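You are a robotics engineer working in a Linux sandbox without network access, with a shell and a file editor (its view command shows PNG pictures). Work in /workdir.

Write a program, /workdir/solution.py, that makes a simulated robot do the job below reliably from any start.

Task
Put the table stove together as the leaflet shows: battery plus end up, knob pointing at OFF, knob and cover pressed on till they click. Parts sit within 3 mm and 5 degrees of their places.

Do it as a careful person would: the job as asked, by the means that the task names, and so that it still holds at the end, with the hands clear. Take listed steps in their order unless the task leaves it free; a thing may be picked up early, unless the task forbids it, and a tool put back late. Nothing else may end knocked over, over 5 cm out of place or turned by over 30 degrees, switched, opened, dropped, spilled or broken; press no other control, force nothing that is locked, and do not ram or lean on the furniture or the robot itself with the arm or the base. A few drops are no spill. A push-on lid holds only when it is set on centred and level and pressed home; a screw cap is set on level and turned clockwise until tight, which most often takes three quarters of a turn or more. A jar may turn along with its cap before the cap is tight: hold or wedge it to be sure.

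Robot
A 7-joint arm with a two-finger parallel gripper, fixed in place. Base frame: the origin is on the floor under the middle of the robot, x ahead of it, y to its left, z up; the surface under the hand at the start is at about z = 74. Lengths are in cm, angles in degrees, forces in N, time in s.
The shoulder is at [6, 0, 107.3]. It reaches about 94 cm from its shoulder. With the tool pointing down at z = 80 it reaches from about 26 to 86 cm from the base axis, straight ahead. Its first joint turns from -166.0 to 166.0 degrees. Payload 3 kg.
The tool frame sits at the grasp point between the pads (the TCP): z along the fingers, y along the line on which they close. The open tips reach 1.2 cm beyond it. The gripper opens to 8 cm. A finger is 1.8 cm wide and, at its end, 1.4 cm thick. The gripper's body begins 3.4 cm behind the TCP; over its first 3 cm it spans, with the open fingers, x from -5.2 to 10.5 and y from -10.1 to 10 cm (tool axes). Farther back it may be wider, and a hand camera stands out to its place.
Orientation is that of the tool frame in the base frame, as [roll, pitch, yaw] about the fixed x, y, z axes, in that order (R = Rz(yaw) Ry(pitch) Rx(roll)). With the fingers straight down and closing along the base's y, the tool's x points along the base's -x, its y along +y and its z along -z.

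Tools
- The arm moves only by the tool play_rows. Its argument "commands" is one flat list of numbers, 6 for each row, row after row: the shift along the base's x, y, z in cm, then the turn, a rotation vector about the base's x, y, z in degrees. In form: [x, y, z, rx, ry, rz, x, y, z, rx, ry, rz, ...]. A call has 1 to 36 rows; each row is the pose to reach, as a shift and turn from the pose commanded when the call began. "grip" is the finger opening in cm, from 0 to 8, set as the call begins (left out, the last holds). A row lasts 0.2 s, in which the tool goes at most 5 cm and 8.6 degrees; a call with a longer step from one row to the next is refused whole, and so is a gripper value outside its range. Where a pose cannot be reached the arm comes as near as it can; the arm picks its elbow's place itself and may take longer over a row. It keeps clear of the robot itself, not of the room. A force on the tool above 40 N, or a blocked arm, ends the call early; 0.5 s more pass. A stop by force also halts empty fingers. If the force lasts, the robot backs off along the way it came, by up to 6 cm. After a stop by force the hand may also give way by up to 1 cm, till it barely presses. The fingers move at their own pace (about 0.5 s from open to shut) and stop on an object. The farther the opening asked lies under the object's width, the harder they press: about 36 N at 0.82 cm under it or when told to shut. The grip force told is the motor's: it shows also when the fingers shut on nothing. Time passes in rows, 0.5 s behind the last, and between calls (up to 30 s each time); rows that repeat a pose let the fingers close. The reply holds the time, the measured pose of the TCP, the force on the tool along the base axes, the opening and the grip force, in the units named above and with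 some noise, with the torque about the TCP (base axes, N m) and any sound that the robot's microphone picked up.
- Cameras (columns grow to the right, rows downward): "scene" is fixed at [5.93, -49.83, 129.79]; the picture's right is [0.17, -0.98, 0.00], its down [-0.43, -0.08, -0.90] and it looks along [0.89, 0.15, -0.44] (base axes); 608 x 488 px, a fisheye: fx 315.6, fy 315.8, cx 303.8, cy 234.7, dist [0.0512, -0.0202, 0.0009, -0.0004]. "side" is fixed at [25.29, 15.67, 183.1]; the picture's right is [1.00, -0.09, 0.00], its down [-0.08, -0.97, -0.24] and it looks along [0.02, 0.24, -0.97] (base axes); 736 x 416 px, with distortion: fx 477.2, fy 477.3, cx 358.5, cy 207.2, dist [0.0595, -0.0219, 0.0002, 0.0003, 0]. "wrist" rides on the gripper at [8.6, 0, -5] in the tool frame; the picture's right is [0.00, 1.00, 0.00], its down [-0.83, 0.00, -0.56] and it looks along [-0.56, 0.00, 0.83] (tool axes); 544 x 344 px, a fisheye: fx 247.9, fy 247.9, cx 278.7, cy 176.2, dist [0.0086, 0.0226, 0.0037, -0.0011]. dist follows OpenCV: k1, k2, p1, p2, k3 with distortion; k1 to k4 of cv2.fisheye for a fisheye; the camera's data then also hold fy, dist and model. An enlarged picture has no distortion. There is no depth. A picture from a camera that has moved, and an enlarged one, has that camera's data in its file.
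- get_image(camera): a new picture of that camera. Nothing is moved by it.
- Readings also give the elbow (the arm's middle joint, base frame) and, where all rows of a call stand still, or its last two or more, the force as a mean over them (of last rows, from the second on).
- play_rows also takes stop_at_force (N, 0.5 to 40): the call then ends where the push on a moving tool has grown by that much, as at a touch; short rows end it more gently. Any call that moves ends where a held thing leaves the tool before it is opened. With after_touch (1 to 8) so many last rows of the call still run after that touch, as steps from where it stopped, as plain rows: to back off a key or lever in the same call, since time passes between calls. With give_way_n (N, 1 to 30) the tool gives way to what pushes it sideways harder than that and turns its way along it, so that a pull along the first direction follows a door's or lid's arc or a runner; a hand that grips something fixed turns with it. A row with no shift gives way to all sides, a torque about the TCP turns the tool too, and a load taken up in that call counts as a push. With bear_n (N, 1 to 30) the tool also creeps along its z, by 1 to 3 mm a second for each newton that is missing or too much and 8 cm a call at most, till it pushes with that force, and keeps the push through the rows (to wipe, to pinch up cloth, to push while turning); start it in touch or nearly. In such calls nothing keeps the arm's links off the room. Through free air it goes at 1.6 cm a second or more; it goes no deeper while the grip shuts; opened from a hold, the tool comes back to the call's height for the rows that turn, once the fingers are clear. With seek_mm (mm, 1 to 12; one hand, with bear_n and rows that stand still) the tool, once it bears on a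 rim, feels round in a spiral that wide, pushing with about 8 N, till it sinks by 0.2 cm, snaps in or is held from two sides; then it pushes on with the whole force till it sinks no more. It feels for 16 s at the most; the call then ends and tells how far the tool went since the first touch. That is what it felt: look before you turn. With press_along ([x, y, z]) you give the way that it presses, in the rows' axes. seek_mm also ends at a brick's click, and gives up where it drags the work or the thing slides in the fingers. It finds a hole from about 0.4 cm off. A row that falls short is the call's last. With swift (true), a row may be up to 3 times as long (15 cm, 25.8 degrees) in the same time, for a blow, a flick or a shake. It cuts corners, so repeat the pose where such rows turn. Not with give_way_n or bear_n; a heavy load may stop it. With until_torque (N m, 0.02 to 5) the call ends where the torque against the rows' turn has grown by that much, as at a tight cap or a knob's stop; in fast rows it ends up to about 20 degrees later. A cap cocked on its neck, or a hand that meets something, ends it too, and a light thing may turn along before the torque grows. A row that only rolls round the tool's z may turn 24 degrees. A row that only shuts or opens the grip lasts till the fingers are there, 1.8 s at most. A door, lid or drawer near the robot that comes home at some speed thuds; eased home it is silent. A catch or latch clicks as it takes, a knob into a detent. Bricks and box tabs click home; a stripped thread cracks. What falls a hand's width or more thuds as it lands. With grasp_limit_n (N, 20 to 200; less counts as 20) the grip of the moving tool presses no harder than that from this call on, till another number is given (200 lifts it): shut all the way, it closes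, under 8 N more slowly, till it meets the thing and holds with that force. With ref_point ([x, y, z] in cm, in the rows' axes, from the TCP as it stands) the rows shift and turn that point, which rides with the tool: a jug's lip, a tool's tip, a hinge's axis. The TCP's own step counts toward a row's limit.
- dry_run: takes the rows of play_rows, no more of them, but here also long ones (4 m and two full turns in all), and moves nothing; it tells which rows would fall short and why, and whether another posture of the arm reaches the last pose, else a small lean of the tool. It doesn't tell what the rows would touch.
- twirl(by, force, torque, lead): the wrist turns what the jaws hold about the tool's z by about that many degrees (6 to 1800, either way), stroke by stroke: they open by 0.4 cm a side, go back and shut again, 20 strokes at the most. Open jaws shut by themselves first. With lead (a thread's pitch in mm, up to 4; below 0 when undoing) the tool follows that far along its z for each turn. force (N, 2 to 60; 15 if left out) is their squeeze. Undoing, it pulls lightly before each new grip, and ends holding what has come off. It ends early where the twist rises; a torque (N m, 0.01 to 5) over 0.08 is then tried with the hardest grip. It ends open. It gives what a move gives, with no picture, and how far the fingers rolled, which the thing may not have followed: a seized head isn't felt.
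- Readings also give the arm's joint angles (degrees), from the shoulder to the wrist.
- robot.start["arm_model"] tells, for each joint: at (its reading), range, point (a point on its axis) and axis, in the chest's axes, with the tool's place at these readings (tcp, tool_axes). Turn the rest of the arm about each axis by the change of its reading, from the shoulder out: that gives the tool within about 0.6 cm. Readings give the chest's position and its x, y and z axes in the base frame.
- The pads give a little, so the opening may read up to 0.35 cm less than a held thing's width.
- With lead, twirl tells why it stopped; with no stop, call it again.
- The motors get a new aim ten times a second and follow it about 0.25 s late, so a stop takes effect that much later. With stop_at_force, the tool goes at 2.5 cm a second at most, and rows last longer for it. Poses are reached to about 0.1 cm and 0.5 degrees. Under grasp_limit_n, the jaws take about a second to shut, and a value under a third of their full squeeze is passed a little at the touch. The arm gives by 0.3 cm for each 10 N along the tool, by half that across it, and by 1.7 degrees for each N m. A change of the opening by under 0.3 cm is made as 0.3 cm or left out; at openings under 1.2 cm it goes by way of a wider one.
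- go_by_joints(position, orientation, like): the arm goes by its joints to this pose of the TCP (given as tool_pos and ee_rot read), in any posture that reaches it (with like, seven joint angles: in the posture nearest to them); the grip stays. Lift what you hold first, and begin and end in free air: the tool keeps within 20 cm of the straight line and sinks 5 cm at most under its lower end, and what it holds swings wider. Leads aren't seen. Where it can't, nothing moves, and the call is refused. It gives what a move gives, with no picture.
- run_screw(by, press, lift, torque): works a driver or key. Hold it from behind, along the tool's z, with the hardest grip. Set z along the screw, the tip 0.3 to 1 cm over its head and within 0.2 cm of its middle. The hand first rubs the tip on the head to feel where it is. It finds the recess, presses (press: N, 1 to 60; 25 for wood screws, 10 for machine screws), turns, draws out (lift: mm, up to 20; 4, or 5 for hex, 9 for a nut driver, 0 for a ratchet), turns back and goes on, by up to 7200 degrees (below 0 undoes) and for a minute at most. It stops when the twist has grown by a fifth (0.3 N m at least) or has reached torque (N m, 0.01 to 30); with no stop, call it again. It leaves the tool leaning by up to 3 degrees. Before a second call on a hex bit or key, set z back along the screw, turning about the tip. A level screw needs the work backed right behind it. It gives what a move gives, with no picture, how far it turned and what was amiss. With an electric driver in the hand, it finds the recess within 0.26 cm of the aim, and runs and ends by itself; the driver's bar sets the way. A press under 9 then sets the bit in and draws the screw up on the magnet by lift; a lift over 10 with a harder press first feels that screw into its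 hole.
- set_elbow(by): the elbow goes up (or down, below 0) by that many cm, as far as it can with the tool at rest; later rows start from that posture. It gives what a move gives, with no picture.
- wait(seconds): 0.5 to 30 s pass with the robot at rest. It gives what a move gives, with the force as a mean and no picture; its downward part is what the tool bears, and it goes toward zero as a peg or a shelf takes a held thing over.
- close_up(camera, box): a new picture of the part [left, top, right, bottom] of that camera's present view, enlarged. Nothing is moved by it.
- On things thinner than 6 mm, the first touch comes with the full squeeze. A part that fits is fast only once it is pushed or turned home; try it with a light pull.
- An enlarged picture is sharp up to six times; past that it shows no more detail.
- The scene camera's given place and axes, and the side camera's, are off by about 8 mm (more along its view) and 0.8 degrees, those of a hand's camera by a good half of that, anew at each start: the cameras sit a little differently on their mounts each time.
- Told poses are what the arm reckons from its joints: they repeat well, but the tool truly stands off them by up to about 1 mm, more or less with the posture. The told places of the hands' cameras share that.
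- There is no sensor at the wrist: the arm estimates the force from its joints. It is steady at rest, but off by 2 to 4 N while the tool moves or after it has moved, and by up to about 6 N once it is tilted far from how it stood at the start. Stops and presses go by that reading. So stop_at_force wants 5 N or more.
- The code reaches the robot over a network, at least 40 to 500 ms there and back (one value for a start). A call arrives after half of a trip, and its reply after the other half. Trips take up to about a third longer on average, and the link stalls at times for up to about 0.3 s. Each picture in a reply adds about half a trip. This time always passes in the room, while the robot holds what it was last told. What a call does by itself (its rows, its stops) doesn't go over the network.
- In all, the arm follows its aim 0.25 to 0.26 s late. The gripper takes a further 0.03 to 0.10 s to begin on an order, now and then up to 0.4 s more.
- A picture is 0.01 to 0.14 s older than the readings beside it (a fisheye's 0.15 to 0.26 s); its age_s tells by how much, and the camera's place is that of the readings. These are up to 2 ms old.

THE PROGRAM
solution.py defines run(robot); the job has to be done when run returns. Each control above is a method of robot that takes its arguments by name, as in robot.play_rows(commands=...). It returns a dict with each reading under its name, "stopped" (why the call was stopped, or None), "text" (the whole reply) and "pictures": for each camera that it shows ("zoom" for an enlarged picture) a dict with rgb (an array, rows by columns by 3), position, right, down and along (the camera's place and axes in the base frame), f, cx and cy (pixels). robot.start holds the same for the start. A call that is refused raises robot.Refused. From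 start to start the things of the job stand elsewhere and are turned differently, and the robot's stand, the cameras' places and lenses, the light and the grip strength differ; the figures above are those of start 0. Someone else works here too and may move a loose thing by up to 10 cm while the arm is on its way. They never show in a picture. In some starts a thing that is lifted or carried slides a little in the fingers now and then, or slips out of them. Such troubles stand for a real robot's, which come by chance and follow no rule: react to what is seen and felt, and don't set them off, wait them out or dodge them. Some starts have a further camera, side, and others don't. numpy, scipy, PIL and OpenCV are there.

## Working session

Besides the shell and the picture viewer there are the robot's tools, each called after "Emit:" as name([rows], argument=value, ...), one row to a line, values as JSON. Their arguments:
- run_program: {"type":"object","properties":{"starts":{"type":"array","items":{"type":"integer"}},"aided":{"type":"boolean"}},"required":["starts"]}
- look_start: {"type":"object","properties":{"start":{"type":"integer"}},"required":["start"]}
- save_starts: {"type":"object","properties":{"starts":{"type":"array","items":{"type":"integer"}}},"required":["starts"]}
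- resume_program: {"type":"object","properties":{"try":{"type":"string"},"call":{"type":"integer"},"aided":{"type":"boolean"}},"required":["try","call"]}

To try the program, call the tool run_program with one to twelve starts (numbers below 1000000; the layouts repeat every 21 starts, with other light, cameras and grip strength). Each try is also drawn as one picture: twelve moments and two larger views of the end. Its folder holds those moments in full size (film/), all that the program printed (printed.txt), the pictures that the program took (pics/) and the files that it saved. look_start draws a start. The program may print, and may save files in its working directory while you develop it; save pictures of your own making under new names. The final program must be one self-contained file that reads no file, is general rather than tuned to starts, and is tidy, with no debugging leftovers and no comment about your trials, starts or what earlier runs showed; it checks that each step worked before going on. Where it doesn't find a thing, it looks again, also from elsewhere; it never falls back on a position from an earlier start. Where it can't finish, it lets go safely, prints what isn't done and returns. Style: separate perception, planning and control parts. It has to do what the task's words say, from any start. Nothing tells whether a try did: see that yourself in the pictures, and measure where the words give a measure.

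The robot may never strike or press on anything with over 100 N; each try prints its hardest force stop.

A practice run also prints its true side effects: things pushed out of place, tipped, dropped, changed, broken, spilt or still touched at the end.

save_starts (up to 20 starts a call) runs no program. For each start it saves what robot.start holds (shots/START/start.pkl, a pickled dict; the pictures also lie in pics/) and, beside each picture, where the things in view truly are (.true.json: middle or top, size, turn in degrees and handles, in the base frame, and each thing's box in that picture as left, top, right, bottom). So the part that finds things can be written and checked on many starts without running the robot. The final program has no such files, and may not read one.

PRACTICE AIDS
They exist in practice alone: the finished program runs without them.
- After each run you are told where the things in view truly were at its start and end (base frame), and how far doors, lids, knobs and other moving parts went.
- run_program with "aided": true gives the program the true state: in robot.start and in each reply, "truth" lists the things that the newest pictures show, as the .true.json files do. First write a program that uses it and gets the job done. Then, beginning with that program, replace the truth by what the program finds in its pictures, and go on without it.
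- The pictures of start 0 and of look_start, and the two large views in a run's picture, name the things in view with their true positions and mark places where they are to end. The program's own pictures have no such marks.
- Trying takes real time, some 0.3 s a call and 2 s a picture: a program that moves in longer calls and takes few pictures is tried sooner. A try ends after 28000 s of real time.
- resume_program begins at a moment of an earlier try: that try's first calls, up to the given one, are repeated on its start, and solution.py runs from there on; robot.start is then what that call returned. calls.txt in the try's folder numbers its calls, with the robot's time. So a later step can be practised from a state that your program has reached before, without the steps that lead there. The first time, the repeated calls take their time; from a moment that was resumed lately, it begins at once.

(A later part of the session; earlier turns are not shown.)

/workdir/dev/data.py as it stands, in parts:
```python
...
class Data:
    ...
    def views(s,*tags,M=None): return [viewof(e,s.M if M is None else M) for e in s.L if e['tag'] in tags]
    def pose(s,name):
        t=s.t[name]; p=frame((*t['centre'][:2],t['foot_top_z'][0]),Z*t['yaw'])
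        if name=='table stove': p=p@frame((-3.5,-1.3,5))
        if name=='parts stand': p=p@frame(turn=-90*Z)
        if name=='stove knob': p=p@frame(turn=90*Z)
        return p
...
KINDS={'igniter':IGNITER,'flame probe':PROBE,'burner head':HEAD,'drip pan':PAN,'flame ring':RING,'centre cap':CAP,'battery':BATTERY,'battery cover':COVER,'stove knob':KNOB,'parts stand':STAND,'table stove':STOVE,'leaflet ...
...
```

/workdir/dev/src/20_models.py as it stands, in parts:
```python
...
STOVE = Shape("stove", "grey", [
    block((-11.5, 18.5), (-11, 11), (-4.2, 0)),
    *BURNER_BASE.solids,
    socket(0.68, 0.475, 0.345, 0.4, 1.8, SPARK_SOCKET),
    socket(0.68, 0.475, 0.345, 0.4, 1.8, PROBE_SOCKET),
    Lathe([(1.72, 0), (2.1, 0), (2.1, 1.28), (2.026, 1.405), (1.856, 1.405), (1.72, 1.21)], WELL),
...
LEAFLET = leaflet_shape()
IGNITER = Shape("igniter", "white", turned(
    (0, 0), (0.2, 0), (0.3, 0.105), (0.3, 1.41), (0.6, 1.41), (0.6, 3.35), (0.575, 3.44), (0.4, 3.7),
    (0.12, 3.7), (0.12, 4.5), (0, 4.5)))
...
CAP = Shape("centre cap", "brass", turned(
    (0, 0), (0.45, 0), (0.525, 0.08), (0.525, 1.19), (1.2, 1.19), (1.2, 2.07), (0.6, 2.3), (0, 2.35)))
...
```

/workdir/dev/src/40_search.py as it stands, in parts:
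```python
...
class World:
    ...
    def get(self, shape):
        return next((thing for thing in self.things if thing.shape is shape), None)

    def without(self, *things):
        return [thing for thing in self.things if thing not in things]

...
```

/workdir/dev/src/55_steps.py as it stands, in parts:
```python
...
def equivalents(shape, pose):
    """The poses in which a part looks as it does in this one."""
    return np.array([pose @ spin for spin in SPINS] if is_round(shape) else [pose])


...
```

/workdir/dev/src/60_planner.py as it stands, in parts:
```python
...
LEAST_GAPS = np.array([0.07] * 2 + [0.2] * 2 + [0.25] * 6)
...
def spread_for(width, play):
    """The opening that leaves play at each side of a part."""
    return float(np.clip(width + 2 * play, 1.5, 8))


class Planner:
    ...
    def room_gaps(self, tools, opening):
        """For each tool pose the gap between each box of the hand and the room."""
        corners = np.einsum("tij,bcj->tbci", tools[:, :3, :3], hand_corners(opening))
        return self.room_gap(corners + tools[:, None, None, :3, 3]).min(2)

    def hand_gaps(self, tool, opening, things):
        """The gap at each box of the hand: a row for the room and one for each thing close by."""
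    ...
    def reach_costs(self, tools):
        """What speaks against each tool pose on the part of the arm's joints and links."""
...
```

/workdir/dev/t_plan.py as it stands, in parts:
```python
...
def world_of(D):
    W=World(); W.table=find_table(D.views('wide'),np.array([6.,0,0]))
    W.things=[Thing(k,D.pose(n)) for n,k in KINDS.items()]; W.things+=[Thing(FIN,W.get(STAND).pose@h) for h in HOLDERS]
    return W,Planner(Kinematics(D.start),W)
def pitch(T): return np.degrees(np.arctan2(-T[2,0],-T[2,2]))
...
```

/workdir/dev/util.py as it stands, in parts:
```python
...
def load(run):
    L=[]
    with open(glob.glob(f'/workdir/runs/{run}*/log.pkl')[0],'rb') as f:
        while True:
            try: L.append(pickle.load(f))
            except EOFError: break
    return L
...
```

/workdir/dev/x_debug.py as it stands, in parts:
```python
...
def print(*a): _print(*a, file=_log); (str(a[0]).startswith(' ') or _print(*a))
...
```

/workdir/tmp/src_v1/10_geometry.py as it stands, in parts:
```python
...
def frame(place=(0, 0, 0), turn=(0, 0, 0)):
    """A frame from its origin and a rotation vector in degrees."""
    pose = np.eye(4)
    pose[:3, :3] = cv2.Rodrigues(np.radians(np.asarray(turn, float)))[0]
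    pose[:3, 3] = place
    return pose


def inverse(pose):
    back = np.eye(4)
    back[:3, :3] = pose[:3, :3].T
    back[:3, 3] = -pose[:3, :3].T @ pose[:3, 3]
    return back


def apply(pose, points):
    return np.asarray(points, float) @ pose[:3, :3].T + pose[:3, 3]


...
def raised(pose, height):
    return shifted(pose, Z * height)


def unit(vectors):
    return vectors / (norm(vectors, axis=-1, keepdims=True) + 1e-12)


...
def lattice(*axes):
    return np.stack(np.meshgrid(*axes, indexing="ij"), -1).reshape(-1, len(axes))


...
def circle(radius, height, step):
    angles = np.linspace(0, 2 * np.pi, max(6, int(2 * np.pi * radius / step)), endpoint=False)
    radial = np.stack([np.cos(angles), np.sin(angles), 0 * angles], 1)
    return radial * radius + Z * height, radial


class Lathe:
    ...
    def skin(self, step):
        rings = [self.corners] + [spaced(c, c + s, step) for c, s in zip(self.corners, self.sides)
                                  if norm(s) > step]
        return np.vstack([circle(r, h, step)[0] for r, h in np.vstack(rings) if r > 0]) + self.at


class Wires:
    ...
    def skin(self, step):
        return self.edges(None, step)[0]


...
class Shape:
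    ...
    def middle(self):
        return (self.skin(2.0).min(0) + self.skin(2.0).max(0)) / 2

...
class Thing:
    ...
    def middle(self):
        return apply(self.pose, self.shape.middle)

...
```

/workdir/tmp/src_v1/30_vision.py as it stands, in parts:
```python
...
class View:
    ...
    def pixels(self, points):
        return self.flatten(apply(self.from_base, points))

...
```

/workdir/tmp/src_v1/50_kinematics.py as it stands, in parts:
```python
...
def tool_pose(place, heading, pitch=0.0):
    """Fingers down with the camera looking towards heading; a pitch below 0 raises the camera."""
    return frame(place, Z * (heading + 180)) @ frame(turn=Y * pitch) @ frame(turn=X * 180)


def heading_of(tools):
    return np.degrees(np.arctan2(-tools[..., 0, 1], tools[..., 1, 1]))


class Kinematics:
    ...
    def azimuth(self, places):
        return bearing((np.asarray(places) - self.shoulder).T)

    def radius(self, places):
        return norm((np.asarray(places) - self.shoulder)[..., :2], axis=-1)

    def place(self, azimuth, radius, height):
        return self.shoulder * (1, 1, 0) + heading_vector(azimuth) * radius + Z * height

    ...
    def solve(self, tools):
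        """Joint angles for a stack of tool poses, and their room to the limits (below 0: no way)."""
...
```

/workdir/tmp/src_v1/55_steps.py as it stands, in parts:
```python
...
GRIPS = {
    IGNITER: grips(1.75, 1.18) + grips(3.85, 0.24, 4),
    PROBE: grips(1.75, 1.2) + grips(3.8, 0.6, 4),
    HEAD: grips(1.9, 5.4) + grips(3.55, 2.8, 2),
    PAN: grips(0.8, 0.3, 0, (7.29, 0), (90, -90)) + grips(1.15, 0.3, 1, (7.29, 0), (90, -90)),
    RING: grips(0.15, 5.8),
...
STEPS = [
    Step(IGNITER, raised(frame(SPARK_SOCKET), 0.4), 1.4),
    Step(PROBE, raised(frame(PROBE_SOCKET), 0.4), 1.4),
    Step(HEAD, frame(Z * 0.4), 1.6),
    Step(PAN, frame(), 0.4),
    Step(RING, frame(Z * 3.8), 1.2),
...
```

View /workdir/start0/pics/000_wrist.png

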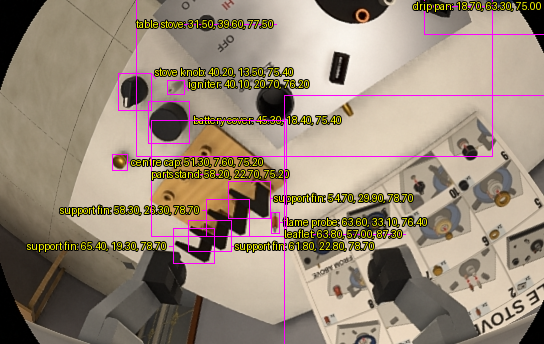

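```bash
cd /workdir; cat dev/data.py dev/t_hunt.py; ls runs | tail -20; ls runs/016_start0; cat runs/016_start0/trace.txt | head -70
```

```text
from util import *
import os,time
for f in sorted(glob.glob('/workdir/dev/src/*.py')): exec(compile(open(f).read(),f,'exec'))
M0=frame((8.6,0,-5)); M0[:3,:3]=Rotation.from_matrix([[0,-.8268,-.5625],[1,0,0],[0,-.5625,.8268]]).as_matrix()
RUNS=['010_start0']+[f'011_start{s}' for s in range(22,32)]+[f'012_start{s}' for s in range(32,42)]
def toolof(e):
    T=np.eye(4); T[:3,:3]=Rotation.from_euler('xyz',e['ee_rot'],degrees=True).as_matrix(); T[:3,3]=e['tool_pos']; return T
def viewof(e,M=M0): return View(pic(e),toolof(e),e['gripper_width'],M)
class Data:
    def __init__(s,i):
        s.run=RUNS[i]; s.L=[e for e in load(s.run) if 'pic' in e]; s.T=pickle.load(open(f'/workdir/runs/{s.run}/truth.pkl','rb')); s.t={t['name']:t for t in s.T}
        s.start=pickle.load(open(f'/workdir/runs/{s.run}/start.pkl','rb'))
        f=f'/workdir/tmp/mount{i}.npy'; s.M=np.load(f) if os.path.exists(f) else M0
    def views(s,*tags,M=None): return [viewof(e,s.M if M is None else M) for e in s.L if e['tag'] in tags]
    def pose(s,name):
        t=s.t[name]; p=frame((*t['centre'][:2],t['foot_top_z'][0]),Z*t['yaw'])
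        if name=='table stove': p=p@frame((-3.5,-1.3,5))
        if name=='parts stand': p=p@frame(turn=-90*Z)
        if name=='stove knob': p=p@frame(turn=90*Z)
        return p
def overlay(s,pose,scale=1,gamma=.65,im=None):
    if im is None:
        im=(255*(s.view.bytes[...,::-1]/255)**gamma).astype(np.uint8); im=cv2.resize(im,None,fx=scale,fy=scale,interpolation=cv2.INTER_CUBIC)
    if not len(s.points): return im
    s.match(pose,3); ok=s.agrees(pose)
    for u,o in zip(s.outline(pose)[0],ok): cv2.circle(im,tuple(np.round(((u+.5)*scale-.5)*8).astype(int).tolist()),6,(0,255,0) if o else (0,0,255),-1,cv2.LINE_AA,3)
    return im
KINDS={'igniter':IGNITER,'flame probe':PROBE,'burner head':HEAD,'drip pan':PAN,'flame ring':RING,'centre cap':CAP,'battery':BATTERY,'battery cover':COVER,'stove knob':KNOB,'parts stand':STAND,'table stove':STOVE,'leaflet':LEAFLET}
SHAPES={s.name:s for s in list(KINDS.values())+[FIN]}
def looks(run):
    L=[]
    with open(glob.glob(f'/workdir/runs/{run}*/looks.pkl')[0],'rb') as f:
        while True:
            try: L.append(pickle.load(f))
            except EOFError: break
    return L
def lviews(l,M=None): return [View(dict(rgb=cv2.imdecode(v['png'],1),f=v['f'],cx=v['cx'],cy=v['cy']),v['tool'],v['opening'],v['mount'] if M is None else M) for v in l['views']]
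def lscreens(l): return [Thing(SHAPES[n],p) for n,p in l['screens']]
from data import *
import data
I=np.eye(4)
for i in map(int,sys.argv[1:]):
    D=Data(i); W=World(); wide=D.views('wide'); fine=D.views('near','far'); W.table=find_table(wide,np.array([6.,0,0])); o=f'{i:2d} '; t0=time.time()
    def rep(n,F,t):
        global o
        P=D.pose(n); good=[f for f in F if norm((f[1].pose-P)[:3,3])<(1 if n=='leaflet' else .35)]; bad=[f for f in F if norm((f[1].pose-P)[:3,3])>1.5]
        ok=good and F[0] is good[0]
        o+=f"{'' if ok else '!!'}{n.split()[-1][:3]} {good[0][0]*100 if good else 0:.0f}/{bad[0][0]*100 if bad else 0:.0f} "+(f"({time.time()-t:.0f}s) " if time.time()-t>2 else '')
        if not ok or (bad and bad[0][0]>good[0][0]-.1):
            for f in bad[:1]+[(0,Thing(KINDS[n],P))]:
                S=sorted(sightings_of(fine,f[1],W.things),key=lambda s:-s.share)[:1]
                for sg in S:
                    im=overlay(sg,f[1].pose,2,1); u=(sg.view.pixels(f[1].middle)*2).astype(int).clip(90,998); cv2.imwrite(f'/workdir/tmp/fp/{i}{n[:3]}{int(f[0]>0)}.png',im[u[1]-90:u[1]+90,u[0]-90:u[0]+90])
        W.things.append(F[0][1] if ok else Thing(KINDS[n],P))
    t=time.time(); F=hunt(wide,BURNER_BASE,[I],W.table.places(.3,9)+Z*PLATE,.3,W)
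    v=max(wide,key=lambda v:-norm(v.pixels(F[0][1].middle)-v.centre)); th=Thing(STOVE,next(sweep(v,STOVE,spun(STOVE,I,.7),F[0][1].pose[None,:3,3],.5,np.ones((544,544),'f')))[1]); rep('table stove',[(fit(wide,th,[]),th)]+F[1:],t)
    t=time.time(); rep('parts stand',hunt(wide,STAND,spun(STAND,I,.6),W.table.places(.6,6),.6,W),t)
    W.things+=[Thing(FIN,W.get(STAND).pose@h) for h in HOLDERS]
    t=time.time(); rep('leaflet',hunt(wide,LEAFLET,spun(LEAFLET,I,1.2,bearing(W.table.pose[:3,0])-90,40),W.table.places(1.,8),1.,W),t)
    for n in('drip pan','flame ring','battery','centre cap','battery cover','stove knob','burner head','flame probe','igniter'):
        k=KINDS[n]; t=time.time(); P=W.vacant(W.table.places(.2)); P=P[P[:,2]<77]
        rep(n,hunt(fine+(wide if k is PAN else []),k,spun(k,I,.4) if k is KNOB else [I],P,.2,W),t)
    print(o,f'{time.time()-t0:.0f}s',flush=True)
011_start31
012_start32
012_start33
012_start34
012_start35
012_start36
012_start37
012_start38
012_start39
012_start40
012_start41
013_start0
014_start0
015_start0
016_start0
016_start2
017_start2
018_start2
019_start2
020_start2
calls.txt
film
film.png
looks.pkl
ov
pics
printed.txt
solution.py
trace.txt
 > 1 t=3 n=12  [ 32.3   24.53 112.  ] F [-1.6 -0.2 -1.2] w 8.0 0.0 
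  L 3 stove 0.89 moved(tool) [-0.05  0.04  0.15] [ 0.4  0.  -0.8] err [-0.02 -0.46 -0.12] yaw -52.0 tilt 0 0.5
 > 4 t=9 n=13  [ 41.86   3.06 111.99] F [-0.5  0.5 -0.1] w 8.0 0.1 
 > 13 t=14 n=9  [ 38.63  15.16 111.97] F [-0.7 -0.2 -0.7] w 8.0 0.0 
 > 18 t=17 n=9  [ 31.42  25.4  111.98] F [-0.5 -0.4 -0.4] w 8.0 0.0 
 > 27 t=22 n=9  [ 21.24  32.6  112.  ] F [-0.6 -0.9  1.1] w 8.0 0.0 
 > 32 t=26 n=9  [  9.18  35.77 112.  ] F [-1.5  0.5 -0.2] w 8.0 0.1 
 > 37 t=30 n=9  [ -3.27  34.73 112.03] F [-0.7 -0.3 -0.3] w 8.0 0.2 
  L 41 stove 0.85 moved(tool) [ 0.01 -0.   -0.01] [-0. -0.  0.] err [ 0.06 -0.01 -0.06] yaw -52.0 tilt 0 0.0
  T survey 50.8s
  G igniter cost 0.0 w 1.18 open 3.0 roll -89 pitch 0 (0.4s)
 > 42 t=66 n=22  [40.2  20.58 84.96] F [-0.7  0.   0.5] w 8.0 0.0 
 > 43 t=68 n=4  [40.18 20.6  84.93] F [-1.  -0.1  0.4] w 8.0 0.0 
 > 44 t=69 n=4 {'grip': 2.98} [40.18 20.6  84.93] F [-1.  -0.1  0.4] w 2.96 0.0 
  L 46 igniter 0.53 moved(tool) [-0.11  0.01  0.  ] [-0. -0.  0.] err [-0.   -0.03  0.05] yaw 52.0 tilt 0 0.0
 > 47 t=75 n=20 {'stop_at_force': 8} [40.11 20.7  76.97] F [-0.1 -0.7 -1.2] w 2.96 0.0 
  L 49 igniter 0.65 moved(tool) [ 0.01 -0.01 -0.01] [ 0.  0. -0.] err [ 0.01 -0.04  0.06] yaw 52.0 tilt 0 0.0
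 > 50 t=78 n=4 {'grip': 0} [40.11 20.71 76.97] F [-0.2 -0.6 -1.1] w 1.12 36.0 
  L 52 igniter 0.62 moved(tool) [ 0.02 -0.   -0.01] [0.1 0.1 0. ] err [ 0.03 -0.04 -0.03] yaw 52.0 tilt 0 0.1
 > 53 t=82 n=9  [40.13 20.65 79.92] F [-1.2 -0.9 -0.1] w 1.12 35.8 
  L 55 igniter 0.62 moved(tool) [ 0. -0. -0.] [ 0.  -0.1 -0. ] err [-0.04 -0.1   0.03] yaw 52.0 tilt 0 0.1
 > 56 t=87 n=18  [29.91 45.05 86.67] F [-0.6 -0.6  0.8] w 1.12 36.1 
  L 58 igniter 0.66 moved(tool) [-0.01 -0.01  0.  ] [ 0.   0.1 -0.1] err [ 0.01 -0.09 -0.02] yaw 14.0 tilt 0 0.1
  L 61 stove 0.78 moved(tool) [ 0.07  0.1  -0.08] [0. 0. 0.] err [-0.05 -0.06  0.02] yaw -52.0 tilt 0 0.0
 > 62 t=92 n=9 {'stop_at_force': 8} [29.87 45.01 84.19] F [-0.3 -0.9  0. ] w 1.12 36.0 
 > 63 t=96 n=16 {'stop_at_force': 7} [29.9  44.97 82.35] F [0.  0.4 0.1] w 1.12 35.4 
   gap [ 0.06 -0.01 -0.03]
 > 64 t=98 n=4 {'grip': 2.08} [29.9  44.97 82.26] F [ 0.3 -1.  -0.6] w 2.08 0.1 
 > 65 t=101 n=12  [29.84 44.96 90.3 ] F [ 0.2  0.4 -1. ] w 2.08 0.1 
  L 67 igniter 0.74 moved(tool) [ 0.12 -0.07 -0.15] [-0.1 -0.   0.1] err [-0.01 -0.19  0.22] yaw 14.0 tilt 0 0.1
  G flame probe cost 0.4 w 1.2 open 3.0 roll -15 pitch -10 (1.7s)
 > 68 t=108 n=18  [63.79 32.9  85.07] F [0.  0.2 0.9] w 2.08 0.2 
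 > 69 t=110 n=4 {'grip': 3.0} [63.78 32.9  85.07] F [-0.1  0.3  0.8] w 3.0 0.1 
  L 71 flame probe 0.76 moved(tool) [0.03 0.14 0.01] [ 0. -0.  0.] err [ 0.06 -0.12 -0.  ] yaw -123.0 tilt 0 0.0
 > 72 t=115 n=20 {'stop_at_force': 8} [63.64 32.98 77.08] F [-0.2 -0.2  0.7] w 3.0 0.1 
  L 74 flame probe 0.74 moved(tool) [-0.04  0.03 -0.01] [0. 0. 0.] err [ 0.08 -0.07  0.  ] yaw -123.0 tilt 0 0.0
 > 75 t=118 n=4 {'grip': 0} [63.64 32.98 77.09] F [-0.2 -0.2  0.6] w 1.12 35.9 
  L 77 flame probe 0.64 moved(tool) [ 0.03 -0.   -0.01] [ 0.1 -0.   0. ] err [-0.04 -0.1   0.02] yaw -123.0 tilt 0 0.1
 > 78 t=122 n=9  [63.65 32.96 80.04] F [-0.9 -0.5  1.1] w 1.12 36.4 
  L 80 flame probe 0.65 moved(tool) [ 0.   -0.   -0.01] [ 0.  -0.1  0. ] err [-0.03 -0.02 -0.02] yaw -123.0 tilt 0 0.2
 > 81 t=128 n=20  [32.   42.13 86.86] F [ 0.3 -0.3 -0.5] w 1.12 36.1 
  L 83 flame probe 0.68 moved(tool) [ 0. -0. -0.] [0. 0. 0.] err [ 0.02 -0.07  0.  ] yaw -176.0 tilt 0 0.1
  L 86 stove 0.87 moved(tool) [0.01 0.02 0.01] [ 0.1 -0.1 -0. ] err [-0.06 -0.05  0.02] yaw -52.0 tilt 0 0.1
 > 87 t=133 n=9 {'stop_at_force': 8} [31.96 42.19 84.25] F [ 0.1 -1.5  0.5] w 1.12 35.9 
 > 88 t=137 n=16 {'stop_at_force': 7} [31.98 42.2  82.49] F [-0.8 -0.7  3.8] w 1.12 36.0 
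   gap [0.03 0.03 0.01]
 > 89 t=139 n=4 {'grip': 2.1} [31.99 42.19 82.37] F [-0.2  0.   1.9] w 2.08 0.1 
 > 90 t=142 n=12  [31.97 42.1  90.36] F [ 1.1 -0.8  0.2] w 2.08 0.1 
  L 92 flame probe 0.82 moved(tool) [-0.    0.02 -0.03] [ 0.1 -0.3  0. ] err [-0.02 -0.01  0.05] yaw -176.0 tilt 0 0.4
  G burner head cost 0.0 w 5.4 open 7.2 roll -14 pitch 0 (0.1s)
 > 93 t=148 n=22  [11.79 48.78 86.48] F [-0.7 -0.8  0.1] w 2.08 0.2 
 > 94 t=151 n=11  [ 5.08 50.99 85.1 ] F [ 0.1 -0.3  0.7] w 2.08 0.1 
 > 95 t=153 n=4 {'grip': 7.2} [ 5.08 50.99 85.1 ] F [ 0.1 -0.3  0.7] w 7.16 0.1 
  L 97 burner head 0.88 moved(tool) [ 0.02  0.09 -0.03] [ 0. -0.  0.] err [-0.01  0.03  0.03] yaw 6.0 tilt 0 0.0
 > 98 t=158 n=19 {'stop_at_force': 8} [ 4.97 50.93 77.17] F [-0.8 -1.1  0.9] w 7.16 0.1 
  L 100 burner head 0.85 moved(tool) [ 0.04  0.   -0.  ] [ 0. -0.  0.] err [ 0.   -0.01  0.03] yaw 6.0 tilt 0 0.0
 > 101 t=161 n=4 {'grip': 0} [ 4.96 50.93 77.16] F [-0.8 -1.1  0.9] w 5.28 35.9 
  L 103 burner head 0.82 moved(tool) [-0.01  0.    0.  ] [-0.  -0.1  0. ] err [ 0.07 -0.01  0.03] yaw 6.0 tilt 0 0.1
 > 104 t=165 n=9  [ 4.97 50.91 80.11] F [-0.2 -0.6 -2.1] w 5.28 36.5 
  L 106 burner head 0.79 moved(tool) [-0. -0.  0.] [ 0. -0. -0.] err [ 0.08 -0.03 -0.02] yaw 6.0 tilt 0 0.1
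 > 107 t=167 n=15  [ 7.77 49.73 85.87] F [-1.8 -1.1  0.8] w 0.0 25.6 {'stopped': 'row 4: the held thing left the tool; the commanded pose is now the measured one'}
SETBACK burner head the arm did not get through (stopped in row 4: the held thing left the tool; the commanded pose is now the measured one)
 > 108 t=169 n=4 {'grip': 1.5} [ 7.82 49.73 85.88] F [-1.  -0.1  1.4] w 1.52 0.0 
 > 109 t=171 n=6  [ 7.78 49.74 93.88] F [-1.3 -0.1  0.5] w 1.52 0.1 
  G drip pan cost 0.4 w 0.3 open 2.1 roll -20 pitch 10 (3.0s)
 > 110 t=177 n=11  [11.74 61.51 84.13] F [-1.3 -1.1  0.1] w 1.52 0.1 
 > 111 t=178 n=4 {'grip': 2.1} [11.74 61.51 84.13] F [-1.2 -1.   0.1] w 2.08 0.0 
  L 113 drip pan 0.93 moved(tool) [ 0.03  0.1  -0.02] [ 0. -0. -0.] err [-0.01 -0.04  0.03] yaw -43.0 tilt 0 0.0
 > 114 t=184 n=19 {'stop_at_force': 8} [11.65 61.44 76.14] F [-0.4 -1.5  0. ] w 2.08 0.1 
  L 116 drip pan 0.74 moved(tool) [ 0.03  0.01 -0.03] [ 0. -0. -0.] err [-0.01 -0.07  0.05] yaw -43.0 tilt 0 0.1
```

```bash
cd /workdir/dev; cat > t.py <<'E'
from t_plan import *
np.set_printoptions(precision=2,suppress=True,linewidth=200)
ims=[]
for i,shape in((3,CAP),(16,IGNITER)):
    D=Data(i); W,P=world_of(D); part=W.get(shape)
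    print(i,part.pose[:3,3],'r',P.kinematics.radius(part.middle))
    for t in W.things:
        d=norm(t.skin(.5)[:,:2]-part.middle[:2],axis=1).min()
        if d<14 and t is not part: print('  ',t.shape.name,round(d,1),(t.middle-part.middle), 'top',t.skin(.5)[:,2].max().round(1))
    for st in STEPS:
        if st.shape is shape: break
        W.get(st.shape).pose=W.get(STOVE).pose@st.seat
    res=[]
    for g in GRIPS[shape]:
        tools=equivalents(shape,part.pose)@g.tool; rc=P.reach_costs(tools)
        for T,r in zip(tools,rc):
            op=spread_for(g.width,.2)
            gaps=np.min([P.hand_gaps(raised(T,h),op,W.things).min(0) for h in (0,2,4.4,8)],0)
            res.append(((gaps-LEAST_GAPS).min(),r,pitch(T),heading_of(T),g.width,gaps))
    res.sort(key=lambda r:-r[0])
    for r in res[:8]: print('   ',np.array(r[:5]),r[5])
    v=min(D.views('near','far'),key=lambda v:norm(v.pixels(part.middle)-v.centre)); ims.append(v.bytes[...,::-1])
cv2.imwrite('/workdir/tmp/a.png',np.hstack(ims))
E
python t.py
```

```text
3 [68.7 32.4 74. ] r 70.59002904093467
   parts stand 6.4 [ -8.1  -11.5    0.05] top 76.4
   leaflet 5.0 [-11.12  25.38  12.1 ] top 100.5
   support fin 9.2 [-11.48  -4.28   3.55] top 82.4
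   support fin 7.8 [-7.95 -7.81  3.55] top 82.4
   support fin 9.1 [ -4.41 -11.35   3.55] top 82.4
   support fin 12.4 [ -0.88 -14.88   3.55] top 82.4
    [   0.12 1000.    -20.   -137.      2.4 ] [0.21 0.21 1.4  0.4  1.49 2.   0.37 1.88 2.31 2.61]
    [   0.01 1000.    -10.   -137.      2.4 ] [0.21 0.21 1.43 0.21 0.77 0.97 1.54 1.89 1.89 3.22]
    [  -0.25 1000.    -40.   -122.      2.4 ] [0.2  0.2  1.17 1.17 1.62 0.   0.   2.11 2.66 0.  ]
    [  -0.25    0.    -40.   -107.      2.4 ] [0.21 0.21 1.15 1.17 0.   0.   0.   2.44 2.6  0.  ]
    [ -0.25   0.   -40.   -92.     2.4 ] [0.21 0.21 1.17 1.15 0.   0.   0.   2.42 3.32 0.  ]
    [ -0.25   0.   -40.   -77.     2.4 ] [0.2  0.2  1.17 1.17 0.   0.   2.22 2.11 3.66 0.38]
    [ -0.25   0.   -40.   -62.     2.4 ] [0.21 0.21 1.15 1.17 0.   0.   3.26 2.62 4.43 0.51]
    [ -0.25   0.   -40.   -47.     2.4 ] [0.21 0.21 1.17 1.15 0.07 0.   3.26 3.23 4.85 2.49]
16 [86.4 37.8 74. ] r 88.82871438898573
   leaflet 3.4 [-17.02  17.48  11.  ] top 100.5
    [  -0.02 1000.     30.    132.      0.24] [0.41 0.41 1.69 1.69 2.19 2.06 0.23 3.92 5.86 3.42]
    [  -0.03 1000.     30.    132.      1.2 ] [0.22 0.22 0.71 0.71 2.18 2.04 0.22 1.82 5.3  3.38]
    [  -0.31 1000.     30.    147.      0.24] [ 0.45  0.4   1.69  1.    0.26  0.17 -0.06  3.92  5.26  2.08]
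    [  -0.34 1000.     30.    147.      1.2 ] [ 0.22  0.22  0.71  0.71  0.2   0.12 -0.09  1.82  5.26  2.08]
    [  -0.38 1000.     30.    117.      1.2 ] [ 0.2   0.2   0.74  0.74  0.46  0.65 -0.13  1.82  5.15  2.72]
    [  -0.38 1000.     30.    117.      0.24] [ 0.4   0.45  0.92  1.69  0.81  0.96 -0.13  3.92  5.15  3.05]
    [  -0.95 1000.     30.    102.      0.24] [ 0.09  0.43  0.13  1.69 -0.7  -0.29 -0.3   3.92  4.26  2.55]
    [  -1.14 1000.     20.    132.      0.24] [ 0.45  0.45  1.54  1.62  1.5   1.03 -0.89  5.91  4.75  1.29]
```

View /workdir/tmp/a.png

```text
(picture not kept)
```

```bash
cd /workdir/dev; cat > t2.py <<'E'
from t_plan import *
np.set_printoptions(precision=2,suppress=True,linewidth=200)
ims=[]
for i,n in((3,'centre cap'),(16,'igniter')):
    D=Data(i); print(i,D.run,D.t[n]); p=np.array(D.t[n]['centre'])
    v=min(D.views('wide'),key=lambda v:norm(v.pixels(p)-v.centre)); im=v.bytes[...,::-1].copy(); cv2.circle(im,v.pixels(p).astype(int).tolist(),22,(0,0,255),1); ims.append(im)
cv2.imwrite('/workdir/tmp/a.png',np.hstack(ims))
E
python t2.py; python t.py | head -40; python t2.py >/dev/null
```

```text
3 011_start24 {'name': 'centre cap', 'centre': [68.7, 32.4, 75.2], 'size': [2.4, 2.4, 2.4], 'yaw': -122.0, 'tilt': 0, 'foot_top_z': [74.0, 76.3]}
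16 012_start37 {'name': 'igniter', 'centre': [86.4, 37.8, 76.2], 'size': [1.2, 1.2, 4.5], 'yaw': -18.0, 'tilt': 0, 'foot_top_z': [74.0, 78.5]}
3 [68.7 32.4 74. ] r 70.59002904093467
   parts stand 6.4 [ -8.1  -11.5    0.05] top 76.4
   leaflet 5.0 [-11.12  25.38  12.1 ] top 100.5
   support fin 9.2 [-11.48  -4.28   3.55] top 82.4
   support fin 7.8 [-7.95 -7.81  3.55] top 82.4
   support fin 9.1 [ -4.41 -11.35   3.55] top 82.4
   support fin 12.4 [ -0.88 -14.88   3.55] top 82.4
    [   0.12 1000.    -20.   -137.      2.4 ] [0.21 0.21 1.4  0.4  1.49 2.   0.37 1.88 2.31 2.61]
    [   0.01 1000.    -10.   -137.      2.4 ] [0.21 0.21 1.43 0.21 0.77 0.97 1.54 1.89 1.89 3.22]
    [  -0.25 1000.    -40.   -122.      2.4 ] [0.2  0.2  1.17 1.17 1.62 0.   0.   2.11 2.66 0.  ]
    [  -0.25    0.    -40.   -107.      2.4 ] [0.21 0.21 1.15 1.17 0.   0.   0.   2.44 2.6  0.  ]
    [ -0.25   0.   -40.   -92.     2.4 ] [0.21 0.21 1.17 1.15 0.   0.   0.   2.42 3.32 0.  ]
    [ -0.25   0.   -40.   -77.     2.4 ] [0.2  0.2  1.17 1.17 0.   0.   2.22 2.11 3.66 0.38]
    [ -0.25   0.   -40.   -62.     2.4 ] [0.21 0.21 1.15 1.17 0.   0.   3.26 2.62 4.43 0.51]
    [ -0.25   0.   -40.   -47.     2.4 ] [0.21 0.21 1.17 1.15 0.07 0.   3.26 3.23 4.85 2.49]
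16 [86.4 37.8 74. ] r 88.82871438898573
   leaflet 3.4 [-17.02  17.48  11.  ] top 100.5
    [  -0.02 1000.     30.    132.      0.24] [0.41 0.41 1.69 1.69 2.19 2.06 0.23 3.92 5.86 3.42]
    [  -0.03 1000.     30.    132.      1.2 ] [0.22 0.22 0.71 0.71 2.18 2.04 0.22 1.82 5.3  3.38]
    [  -0.31 1000.     30.    147.      0.24] [ 0.45  0.4   1.69  1.    0.26  0.17 -0.06  3.92  5.26  2.08]
    [  -0.34 1000.     30.    147.      1.2 ] [ 0.22  0.22  0.71  0.71  0.2   0.12 -0.09  1.82  5.26  2.08]
    [  -0.38 1000.     30.    117.      1.2 ] [ 0.2   0.2   0.74  0.74  0.46  0.65 -0.13  1.82  5.15  2.72]
    [  -0.38 1000.     30.    117.      0.24] [ 0.4   0.45  0.92  1.69  0.81  0.96 -0.13  3.92  5.15  3.05]
    [  -0.95 1000.     30.    102.      0.24] [ 0.09  0.43  0.13  1.69 -0.7  -0.29 -0.3   3.92  4.26  2.55]
    [  -1.14 1000.     20.    132.      0.24] [ 0.45  0.45  1.54  1.62  1.5   1.03 -0.89  5.91  4.75  1.29]
```

View /workdir/tmp/a.png

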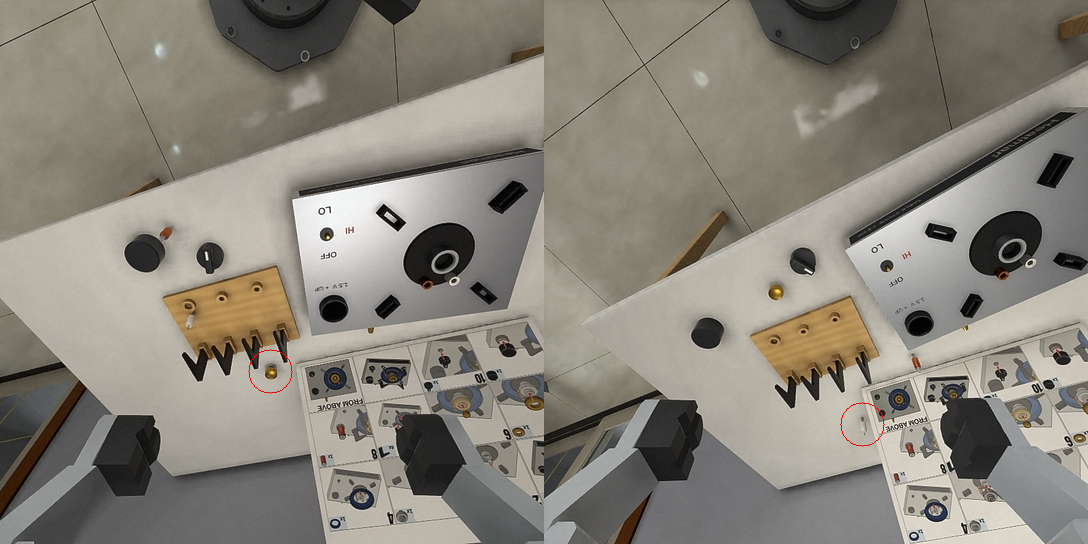

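```bash
cd /workdir/dev; cat truth.py | head -30; ls ../shots/16 ../shots/16/pics; cat > t2.py <<'E'
from t_plan import *
import json
np.set_printoptions(precision=1,suppress=True,linewidth=200)
for i in range(21):
    D=Data(i); T={}
    for f in glob.glob(f'/workdir/shots/{i}/pics/*.true.json'):
        j=json.load(open(f)); j=j if isinstance(j,list) else j.get('things',j)
        for t in j: T[t['name']]=t
    W,P=world_of(D)
    r={n:P.kinematics.radius(np.array(D.t[n]['centre'])) for n in KINDS if n!='leaflet'}
    far=sorted(r,key=lambda n:-r[n])[:2]
    print(i,[(n,round(float(r[n]),1)) for n in far],'min',round(min(r.values()),1),[(n,np.array(D.t[n]['centre'])-T[n]['centre']) for n in KINDS if n in T and norm(np.array(D.t[n]['centre'])-T[n]['centre'])>.3], P.kinematics.shoulder)
E
python t2.py
```

```text
import json,glob,numpy as np
def truth(s):
    T={}
    for f in glob.glob(f'/workdir/shots/{s}/pics/*.true.json'):
        for t in json.load(open(f))['things']:
            T[(t['name'],tuple(t['centre']))]=t
    return list(T.values())
../shots/16:
pics
start.pkl

../shots/16/pics:
000_scene.json
000_scene.png
000_scene.true.json
000_side.json
000_side.png
000_side.true.json
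000_wrist.json
000_wrist.png
000_wrist.true.json
0 [('battery', 83.6), ('flame ring', 68.2)] min 36.8 [] [  6.   -0.  107.3]
1 [('flame ring', 85.8), ('igniter', 81.3)] min 50.8 [] [  6.    0.  107.3]
2 [('battery', 75.6), ('centre cap', 69.0)] min 40.8 [] [  6.   -0.  107.3]
3 [('centre cap', 70.6), ('battery', 69.6)] min 44.7 [] [  6.   -0.  107.3]
4 [('centre cap', 65.7), ('drip pan', 65.2)] min 42.0 [] [  6.   -0.  107.3]
5 [('flame probe', 84.6), ('drip pan', 74.9)] min 47.3 [] [  6.    0.  107.3]
6 [('battery', 75.5), ('drip pan', 74.9)] min 41.1 [] [  6.    0.  107.3]
7 [('centre cap', 64.6), ('flame ring', 60.9)] min 33.2 [] [  6.   -0.  107.3]
8 [('burner head', 66.8), ('battery', 66.5)] min 33.3 [] [  6.    0.  107.3]
9 [('drip pan', 78.8), ('burner head', 68.1)] min 38.3 [] [  6.    0.  107.3]
10 [('drip pan', 72.5), ('parts stand', 63.0)] min 33.5 [] [  6.   -0.  107.3]
11 [('burner head', 76.2), ('drip pan', 68.7)] min 41.9 [] [  6.    0.  107.3]
12 [('flame ring', 75.4), ('igniter', 71.5)] min 32.1 [] [  6.    0.  107.3]
13 [('flame probe', 75.8), ('drip pan', 75.7)] min 52.2 [] [  6.    0.  107.3]
14 [('burner head', 80.5), ('drip pan', 72.8)] min 45.1 [] [  6.    0.  107.3]
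15 [('burner head', 75.0), ('centre cap', 65.6)] min 39.1 [] [  6.   -0.  107.3]
16 [('igniter', 88.8), ('flame probe', 70.7)] min 48.0 [] [  6.   -0.  107.3]
17 [('battery', 72.9), ('flame ring', 69.3)] min 38.9 [] [  6.    0.  107.3]
18 [('drip pan', 79.4), ('flame ring', 67.4)] min 38.4 [] [  6.   -0.  107.3]
19 [('battery', 88.7), ('igniter', 80.8)] min 52.5 [] [  6.    0.  107.3]
20 [('flame ring', 80.2), ('drip pan', 66.8)] min 27.4 [] [  6.    0.  107.3]
```

```bash
cd /workdir/dev; cat > t.py <<'E'
from t_plan import *
np.set_printoptions(precision=2,suppress=True,linewidth=200)
i=int(sys.argv[1]); shape={3:CAP,16:IGNITER}[i]
D=Data(i); W,P=world_of(D); part=W.get(shape)
print(apply(inverse(W.get(LEAFLET).pose),part.pose[:3,3]),P.kinematics.azimuth(part.middle),D.t['leaflet'], P.kinematics.limits)
for st in STEPS:
    if st.shape is shape: break
    W.get(st.shape).pose=W.get(STOVE).pose@st.seat
C=lattice(range(-180,180,5),range(-80,41,5),range(-40,41,5),(2.4,) if shape is CAP else (3.0,))
tools=np.array([tool_pose(part.pose[:3,3]+Z*z,h,p)@frame(turn=X*s) for h,p,s,z in C]); op=3.4 if shape is CAP else 2.6
ok=(P.room_gaps(tools,op)>LEAST_GAPS).all(1); C,tools=C[ok],tools[ok]
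room=P.kinematics.solve(tools)[1]; ok=room>-.5; C,tools,room=C[ok],tools[ok],room[ok]; rc=P.reach_costs(tools); print(len(C))
res=[]
for c,T,r,q in zip(C,tools,room,rc):
    g=P.hand_gaps(T,op,W.without(part)).min(0); res.append((g[2:].min(),*c,r,q,*g))
res=np.array(res)
for s in range(0,41,5):
    R=res[abs(res[:,3])==s]; R=R[np.argsort(-R[:,0])][:3]; print(R)
E
export OMP_NUM_THREADS=1; python t.py 3 > /tmp/a & python t.py 16 > /tmp/b; wait; cat /tmp/a /tmp/b
```

```text
[25.98 -9.66  0.  ] 27.33098219951345 {'name': 'leaflet', 'centre': [57.6, 57.8, 87.3], 'size': [42.0, 19.3, 26.5], 'yaw': -46.0, 'tilt': 0, 'foot_top_z': [74.0, 100.5]} [[-164.  -99. -164.    6. -164.  -33. -209.]
 [ 164.   99.  164.  174.  164.  179.  119.]]
8062
[[   0.11 -130.     -5.      0.      2.4     3.44 1000.      1.13    0.75    3.      0.11    0.73    0.77    1.98    0.75    1.04    2.57]
 [   0.07 -135.    -15.      0.      2.4     0.16 1000.      1.01    0.81    2.79    0.07    1.07    1.45    0.88    1.64    1.73    2.99]
 [   0.02 -130.      0.      0.      2.4     6.34 1000.      1.2     0.76    3.1     0.02    0.39    0.26    2.48    0.67    0.96    1.56]]
[[   0.22   65.    -10.     -5.      2.4    40.63 1000.      0.92    0.8     0.82    2.52    0.76    0.27    0.64    0.22    3.03    0.41]
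 [   0.22 -130.      0.      5.      2.4     1.05 1000.      0.93    0.67    2.72    0.22    0.66    0.52    2.48    1.1     1.61    1.74]
 [   0.18   70.    -10.     -5.      2.4    40.78 1000.      1.1     0.8     1.13    2.52    1.04    0.53    0.18    0.32    3.25    0.5 ]]
[[   0.27   70.    -10.    -10.      2.4    38.12 1000.      1.11    0.54    1.24    2.14    1.11    0.57    0.63    0.27    3.66    0.59]
 [   0.21 -145.    -10.     10.      2.4     1.28 1000.      0.54    0.72    2.14    0.21    0.59    0.76    1.34    3.63    3.91    2.61]
 [   0.19 -135.      0.     10.      2.4     1.02 1000.      0.67    0.66    2.33    0.19    0.49    0.38    2.54    2.43    2.91    2.13]]
[[   0.56  105.      5.    -15.      2.4    38.22 1000.      1.61    0.35    3.15    1.86    0.56    0.85    0.56    1.51    4.09    2.72]
 [   0.49  100.      5.    -15.      2.4    38.77 1000.      1.61    0.35    3.      1.86    0.49    1.07    0.67    1.14    3.38    3.27]
 [   0.49   75.    -10.    -15.      2.4    34.45 1000.      1.37    0.3     1.63    1.77    1.43    0.83    0.58    0.49    3.87    0.7 ]]
[[   0.98  100.     10.    -20.      2.4    34.84 1000.      1.71    0.07    3.22    1.39    1.11    1.15    1.22    0.98    3.5     4.66]
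 [   0.84   90.      5.    -20.      2.4    35.85 1000.      1.78    0.12    2.82    1.48    1.08    2.19    0.84    1.06    2.6     3.86]
 [   0.77   95.      5.    -20.      2.4    34.87 1000.      1.78    0.12    2.94    1.48    1.27    1.89    0.77    1.12    3.28    3.63]]
[]
[]
[]
[]
[24.39  0.5   0.  ] 25.191854372563174 {'name': 'leaflet', 'centre': [69.4, 55.3, 87.3], 'size': [42.0, 19.3, 26.5], 'yaw': -47.0, 'tilt': 0, 'foot_top_z': [74.0, 100.5]} [[-164.  -99. -164.    6. -164.  -33. -209.]
 [ 164.   99.  164.  174.  164.  179.  119.]]
369
[[  -1.   -180.    -60.      0.      3.     10.55 1000.      1.62   -0.33    1.22   -1.     -1.     -1.     -1.     -1.     -1.     -1.  ]
 [  -1.   -180.    -55.      0.      3.     10.83 1000.      1.57   -0.33    1.3    -1.     -1.     -1.     -1.     -1.     -1.     -1.  ]
 [  -1.   -180.    -50.      0.      3.     10.61 1000.      1.54   -0.31    1.34   -1.     -1.     -1.     -1.     -0.58   -1.     -1.  ]]
[[  -1.   -180.    -60.     -5.      3.      8.58 1000.      1.68   -0.23    0.97   -1.     -1.     -1.     -1.     -1.     -1.     -1.  ]
 [  -1.   -180.    -55.     -5.      3.      4.92 1000.      1.64   -0.26    0.98   -1.     -1.     -1.     -1.     -1.     -1.     -1.  ]
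 [  -1.   -180.    -55.      5.      3.     10.5  1000.      1.44   -0.3     1.59   -1.     -1.     -1.     -1.     -0.87   -1.     -1.  ]]
[[  -1.   -180.    -60.     10.      3.      0.28 1000.      1.39   -0.28    1.8    -1.     -1.     -1.     -1.     -0.74   -1.     -1.  ]
 [  -1.   -180.    -50.     10.      3.     11.24 1000.      1.24   -0.29    1.95   -1.     -1.     -1.     -1.      0.29   -1.     -1.  ]
 [  -1.   -180.    -45.     10.      3.     12.67 1000.      1.19   -0.32    2.01   -1.     -1.     -1.     -1.      0.98   -1.     -1.  ]]
[[  -1.   -180.    -50.     15.      3.     10.68 1000.      1.11   -0.33    1.93   -1.     -1.     -1.     -1.      0.87   -1.     -0.32]
 [  -1.   -180.    -45.     15.      3.     12.85 1000.      1.04   -0.34    1.98   -1.     -1.     -1.     -1.      1.57   -1.     -0.66]
 [  -1.   -180.    -40.     15.      3.     13.27 1000.      0.99   -0.31    2.03   -1.     -1.     -1.     -1.      2.25   -1.     -1.  ]]
[[  -1.   -180.    -55.     20.      3.      6.26 1000.      1.08   -0.47    1.7    -1.     -1.     -1.     -1.      1.03   -1.      0.09]
 [  -1.   -180.    -50.     20.      3.     10.41 1000.      0.98   -0.49    1.71   -1.     -1.     -1.     -1.      1.58   -1.      0.35]
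 [  -1.   -180.    -45.     20.      3.     12.51 1000.      0.9    -0.46    1.73   -1.     -1.     -1.     -1.      2.16   -1.     -0.04]]
[[  -1.   -180.    -50.     25.      3.      4.58 1000.      0.86   -0.54    1.49   -1.     -1.     -1.     -1.      2.25   -0.76    0.94]
 [  -1.   -180.    -45.     25.      3.     11.27 1000.      0.77   -0.47    1.49   -1.     -1.     -1.     -1.      2.84   -0.52    0.56]
 [  -1.   -180.    -40.     25.      3.     12.63 1000.      0.7    -0.36    1.5    -1.     -1.     -1.     -1.      3.5    -0.19    0.27]]
[]
[]
[]
```

```bash
cd /workdir/dev; cat > t.py <<'E'
from t_plan import *
np.set_printoptions(precision=2,suppress=True,linewidth=200)
i=16; shape=IGNITER
D=Data(i); W,P=world_of(D); part=W.get(shape); K=P.kinematics
print(apply(inverse(K.tool),K.points), W.table.half, apply(inverse(W.table.pose),part.middle))
for r in np.arange(76,83,.5): print(r,*[x.round(0) for x in K.solve([tool_pose(K.place(0,r,80),0)])])
C=lattice(range(-180,180,5),range(-60,41,5),range(-60,61,5),(3.0,3.5,4.2),(0,.8))
tools=np.array([tool_pose(part.pose[:3,3]+Z*z,h,p)@frame(turn=X*s)@frame(-Z*b) for h,p,s,z,b in C]); op=2.6
ok=(P.room_gaps(tools,op)>LEAST_GAPS).all(1)&(tools[:,:3,2]@unit(part.middle-K.shoulder)>.5); C,tools=C[ok],tools[ok]
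room=P.kinematics.solve(tools)[1]; ok=room>-.5; C,tools,room=C[ok],tools[ok],room[ok]; rc=P.reach_costs(tools); print(len(C))
res=[]
for c,T,r,q in zip(C,tools,room,rc):
    g=P.hand_gaps(T,op,W.without(part)).min(0); res.append((g[2:].min()+.01*np.minimum(g,1).sum(),*c,r,q,*g))
res=np.array(res)
print(res[np.argsort(-res[:,0])][:25])
E
python t.py
```

```text
[[ 42.56   1.24   0.88]
 [ 42.56   1.24   0.88]
 [ 54.2    1.44 -28.49]
 [ 46.54   1.22 -31.53]
 [  8.8    0.23 -20.7 ]
 [  8.8    0.23 -20.7 ]
 [  0.     0.01 -10.  ]] [35. 65.] [ 13.76 -29.12   2.25]
76.0 [[ 0. 59.  0. 67. -0. 54.  0.]] [40.]
76.5 [[ 0. 60.  0. 65. -0. 55.  0.]] [39.]
77.0 [[ 0. 61.  0. 62. -0. 56.  0.]] [38.]
77.5 [[ 0. 63.  0. 60. -0. 57.  0.]] [36.]
78.0 [[ 0. 64.  0. 57. -0. 59.  0.]] [35.]
78.5 [[ 0. 66.  0. 53. -0. 60.  0.]] [33.]
79.0 [[ 0. 68.  0. 50. -0. 62.  0.]] [30.]
79.5 [[ 0. 71.  0. 45. -0. 64.  0.]] [25.]
80.0 [[ 0. 74.  0. 39. -0. 67.  0.]] [19.]
80.5 [[ 0. 81.  0. 27. -0. 72.  0.]] [7.]
81.0 [[ 0. 72.  0. 42. -0. 66.  0.]] [-1.]
81.5 [[ 0. 79.  0. 30. -0. 71.  0.]] [-1.]
82.0 [[ 0. 80.  0. 28. -0. 72.  0.]] [-1.]
82.5 [[-0. 64.  0. 55. -0. 61.  0.]] [-1.]
6910
[[  -0.94  140.      5.     40.      4.2     0.8    12.65 1000.      1.53    1.36    1.59    1.42    0.59   -0.31   -1.      5.97    3.45    1.86]
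 [  -0.94  135.     10.     40.      4.2     0.8    12.87 1000.      1.22    1.6     1.26    1.71    0.28   -0.13   -1.      5.01    3.59    1.79]
 [  -0.94  135.      5.     40.      4.2     0.8    17.31 1000.      1.39    1.52    1.35    1.5     0.44   -0.37   -1.      5.97    3.12    1.57]
 [  -0.95  135.      0.     40.      4.2     0.8    18.83 1000.      1.54    1.43    1.38    1.24    0.13   -0.96   -1.      6.92    2.52    1.4 ]
 [  -0.95  130.      0.     40.      4.2     0.8    19.58 1000.      1.34    1.52    1.02    1.24   -0.21   -1.     -1.      6.92    2.18    1.13]
 [  -0.95  -40.     -5.    -40.      4.2     0.8    12.51 1000.      1.36    1.53    1.42    1.59    0.59   -0.31    3.17   -1.     -0.51    1.86]
 [  -0.95  140.      0.     40.      4.2     0.8    17.52 1000.      1.63    1.25    1.58    1.09   -0.24   -1.     -1.      6.92    2.81    1.65]
 [  -0.95  135.      0.     35.      4.2     0.8    15.32 1000.      1.54    1.43    1.37    1.24    0.12   -1.     -1.      7.36    2.5     0.61]
 [  -0.95  130.      5.     40.      4.2     0.8    18.73 1000.      1.23    1.64    1.01    1.53   -0.42   -0.94   -1.      5.97    2.67    1.3 ]
 [  -0.95  130.     10.     40.      4.2     0.8    17.37 1000.      1.06    1.71    0.91    1.73   -0.54   -0.74   -1.      5.01    3.07    1.52]
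 [  -0.95  130.     20.     40.      4.2     0.8     6.81 1000.      0.75    1.86    0.7     2.14   -0.64   -0.23   -1.      3.06    3.77    2.78]
 [  -0.95  -45.    -10.    -40.      4.2     0.8    12.7  1000.      1.6     1.22    1.71    1.26    0.28   -0.13    3.15   -1.     -0.59    1.79]
 [  -0.95  140.      0.     35.      4.2     0.8     6.7  1000.      1.63    1.24    1.57    1.06   -0.32   -1.     -1.      7.36    2.74    0.87]
 [  -0.95  130.     15.     40.      4.2     0.8    14.3  1000.      0.89    1.78    0.81    1.93   -0.66   -0.49   -1.      4.03    3.43    2.03]
 [  -0.95  130.      5.     35.      4.2     0.8    13.85 1000.      1.23    1.64    1.01    1.52   -0.22   -0.84   -1.      6.41    2.7     0.59]
 [  -0.96  135.      0.     35.      3.5     0.8    11.28 1000.      1.53    1.42    1.39    1.24    0.11   -1.     -1.      6.66    2.5     0.34]
 [  -0.96  145.      0.     40.      4.2     0.8    13.73 1000.      1.71    1.07    1.79    0.94   -0.56   -1.     -1.      6.92    3.1     1.91]
 [  -0.96  -45.     -5.    -40.      4.2     0.8    17.27 1000.      1.52    1.39    1.5     1.35    0.44   -0.37    2.86   -1.     -0.82    1.57]
 [  -0.96  130.     -5.     40.      4.2     0.8    20.12 1000.      1.37    1.32    0.93    0.82   -0.41   -1.     -1.      7.54    1.55    0.85]
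 [  -0.96  130.      0.     35.      4.2     0.8    17.46 1000.      1.36    1.53    1.01    1.26   -0.16   -1.     -1.      7.36    2.18    0.35]
 [  -0.96  135.      0.     35.      3.      0.8     6.87 1000.      1.1     1.42    1.38    1.23    0.1    -0.99   -1.      6.16    2.5    -0.01]
 [  -0.96  135.     -5.     40.      4.2     0.8    19.72 1000.      1.54    1.24    1.3     0.8    -0.73   -1.     -1.      7.54    1.87    1.23]
 [  -0.96  130.      5.     35.      3.5     0.8     7.76 1000.      1.25    1.63    1.      1.54   -0.29   -0.97   -1.      5.71    2.62    0.17]
 [  -0.96  130.      0.     35.      3.5     0.8    15.48 1000.      1.34    1.53    1.02    1.26   -0.18   -1.     -1.      6.66    2.14    0.  ]
 [  -0.96  140.     -5.     40.      4.2     0.8    19.07 1000.      1.71    1.1     1.58    0.74   -1.     -1.     -1.      7.54    2.18    1.5 ]]
```

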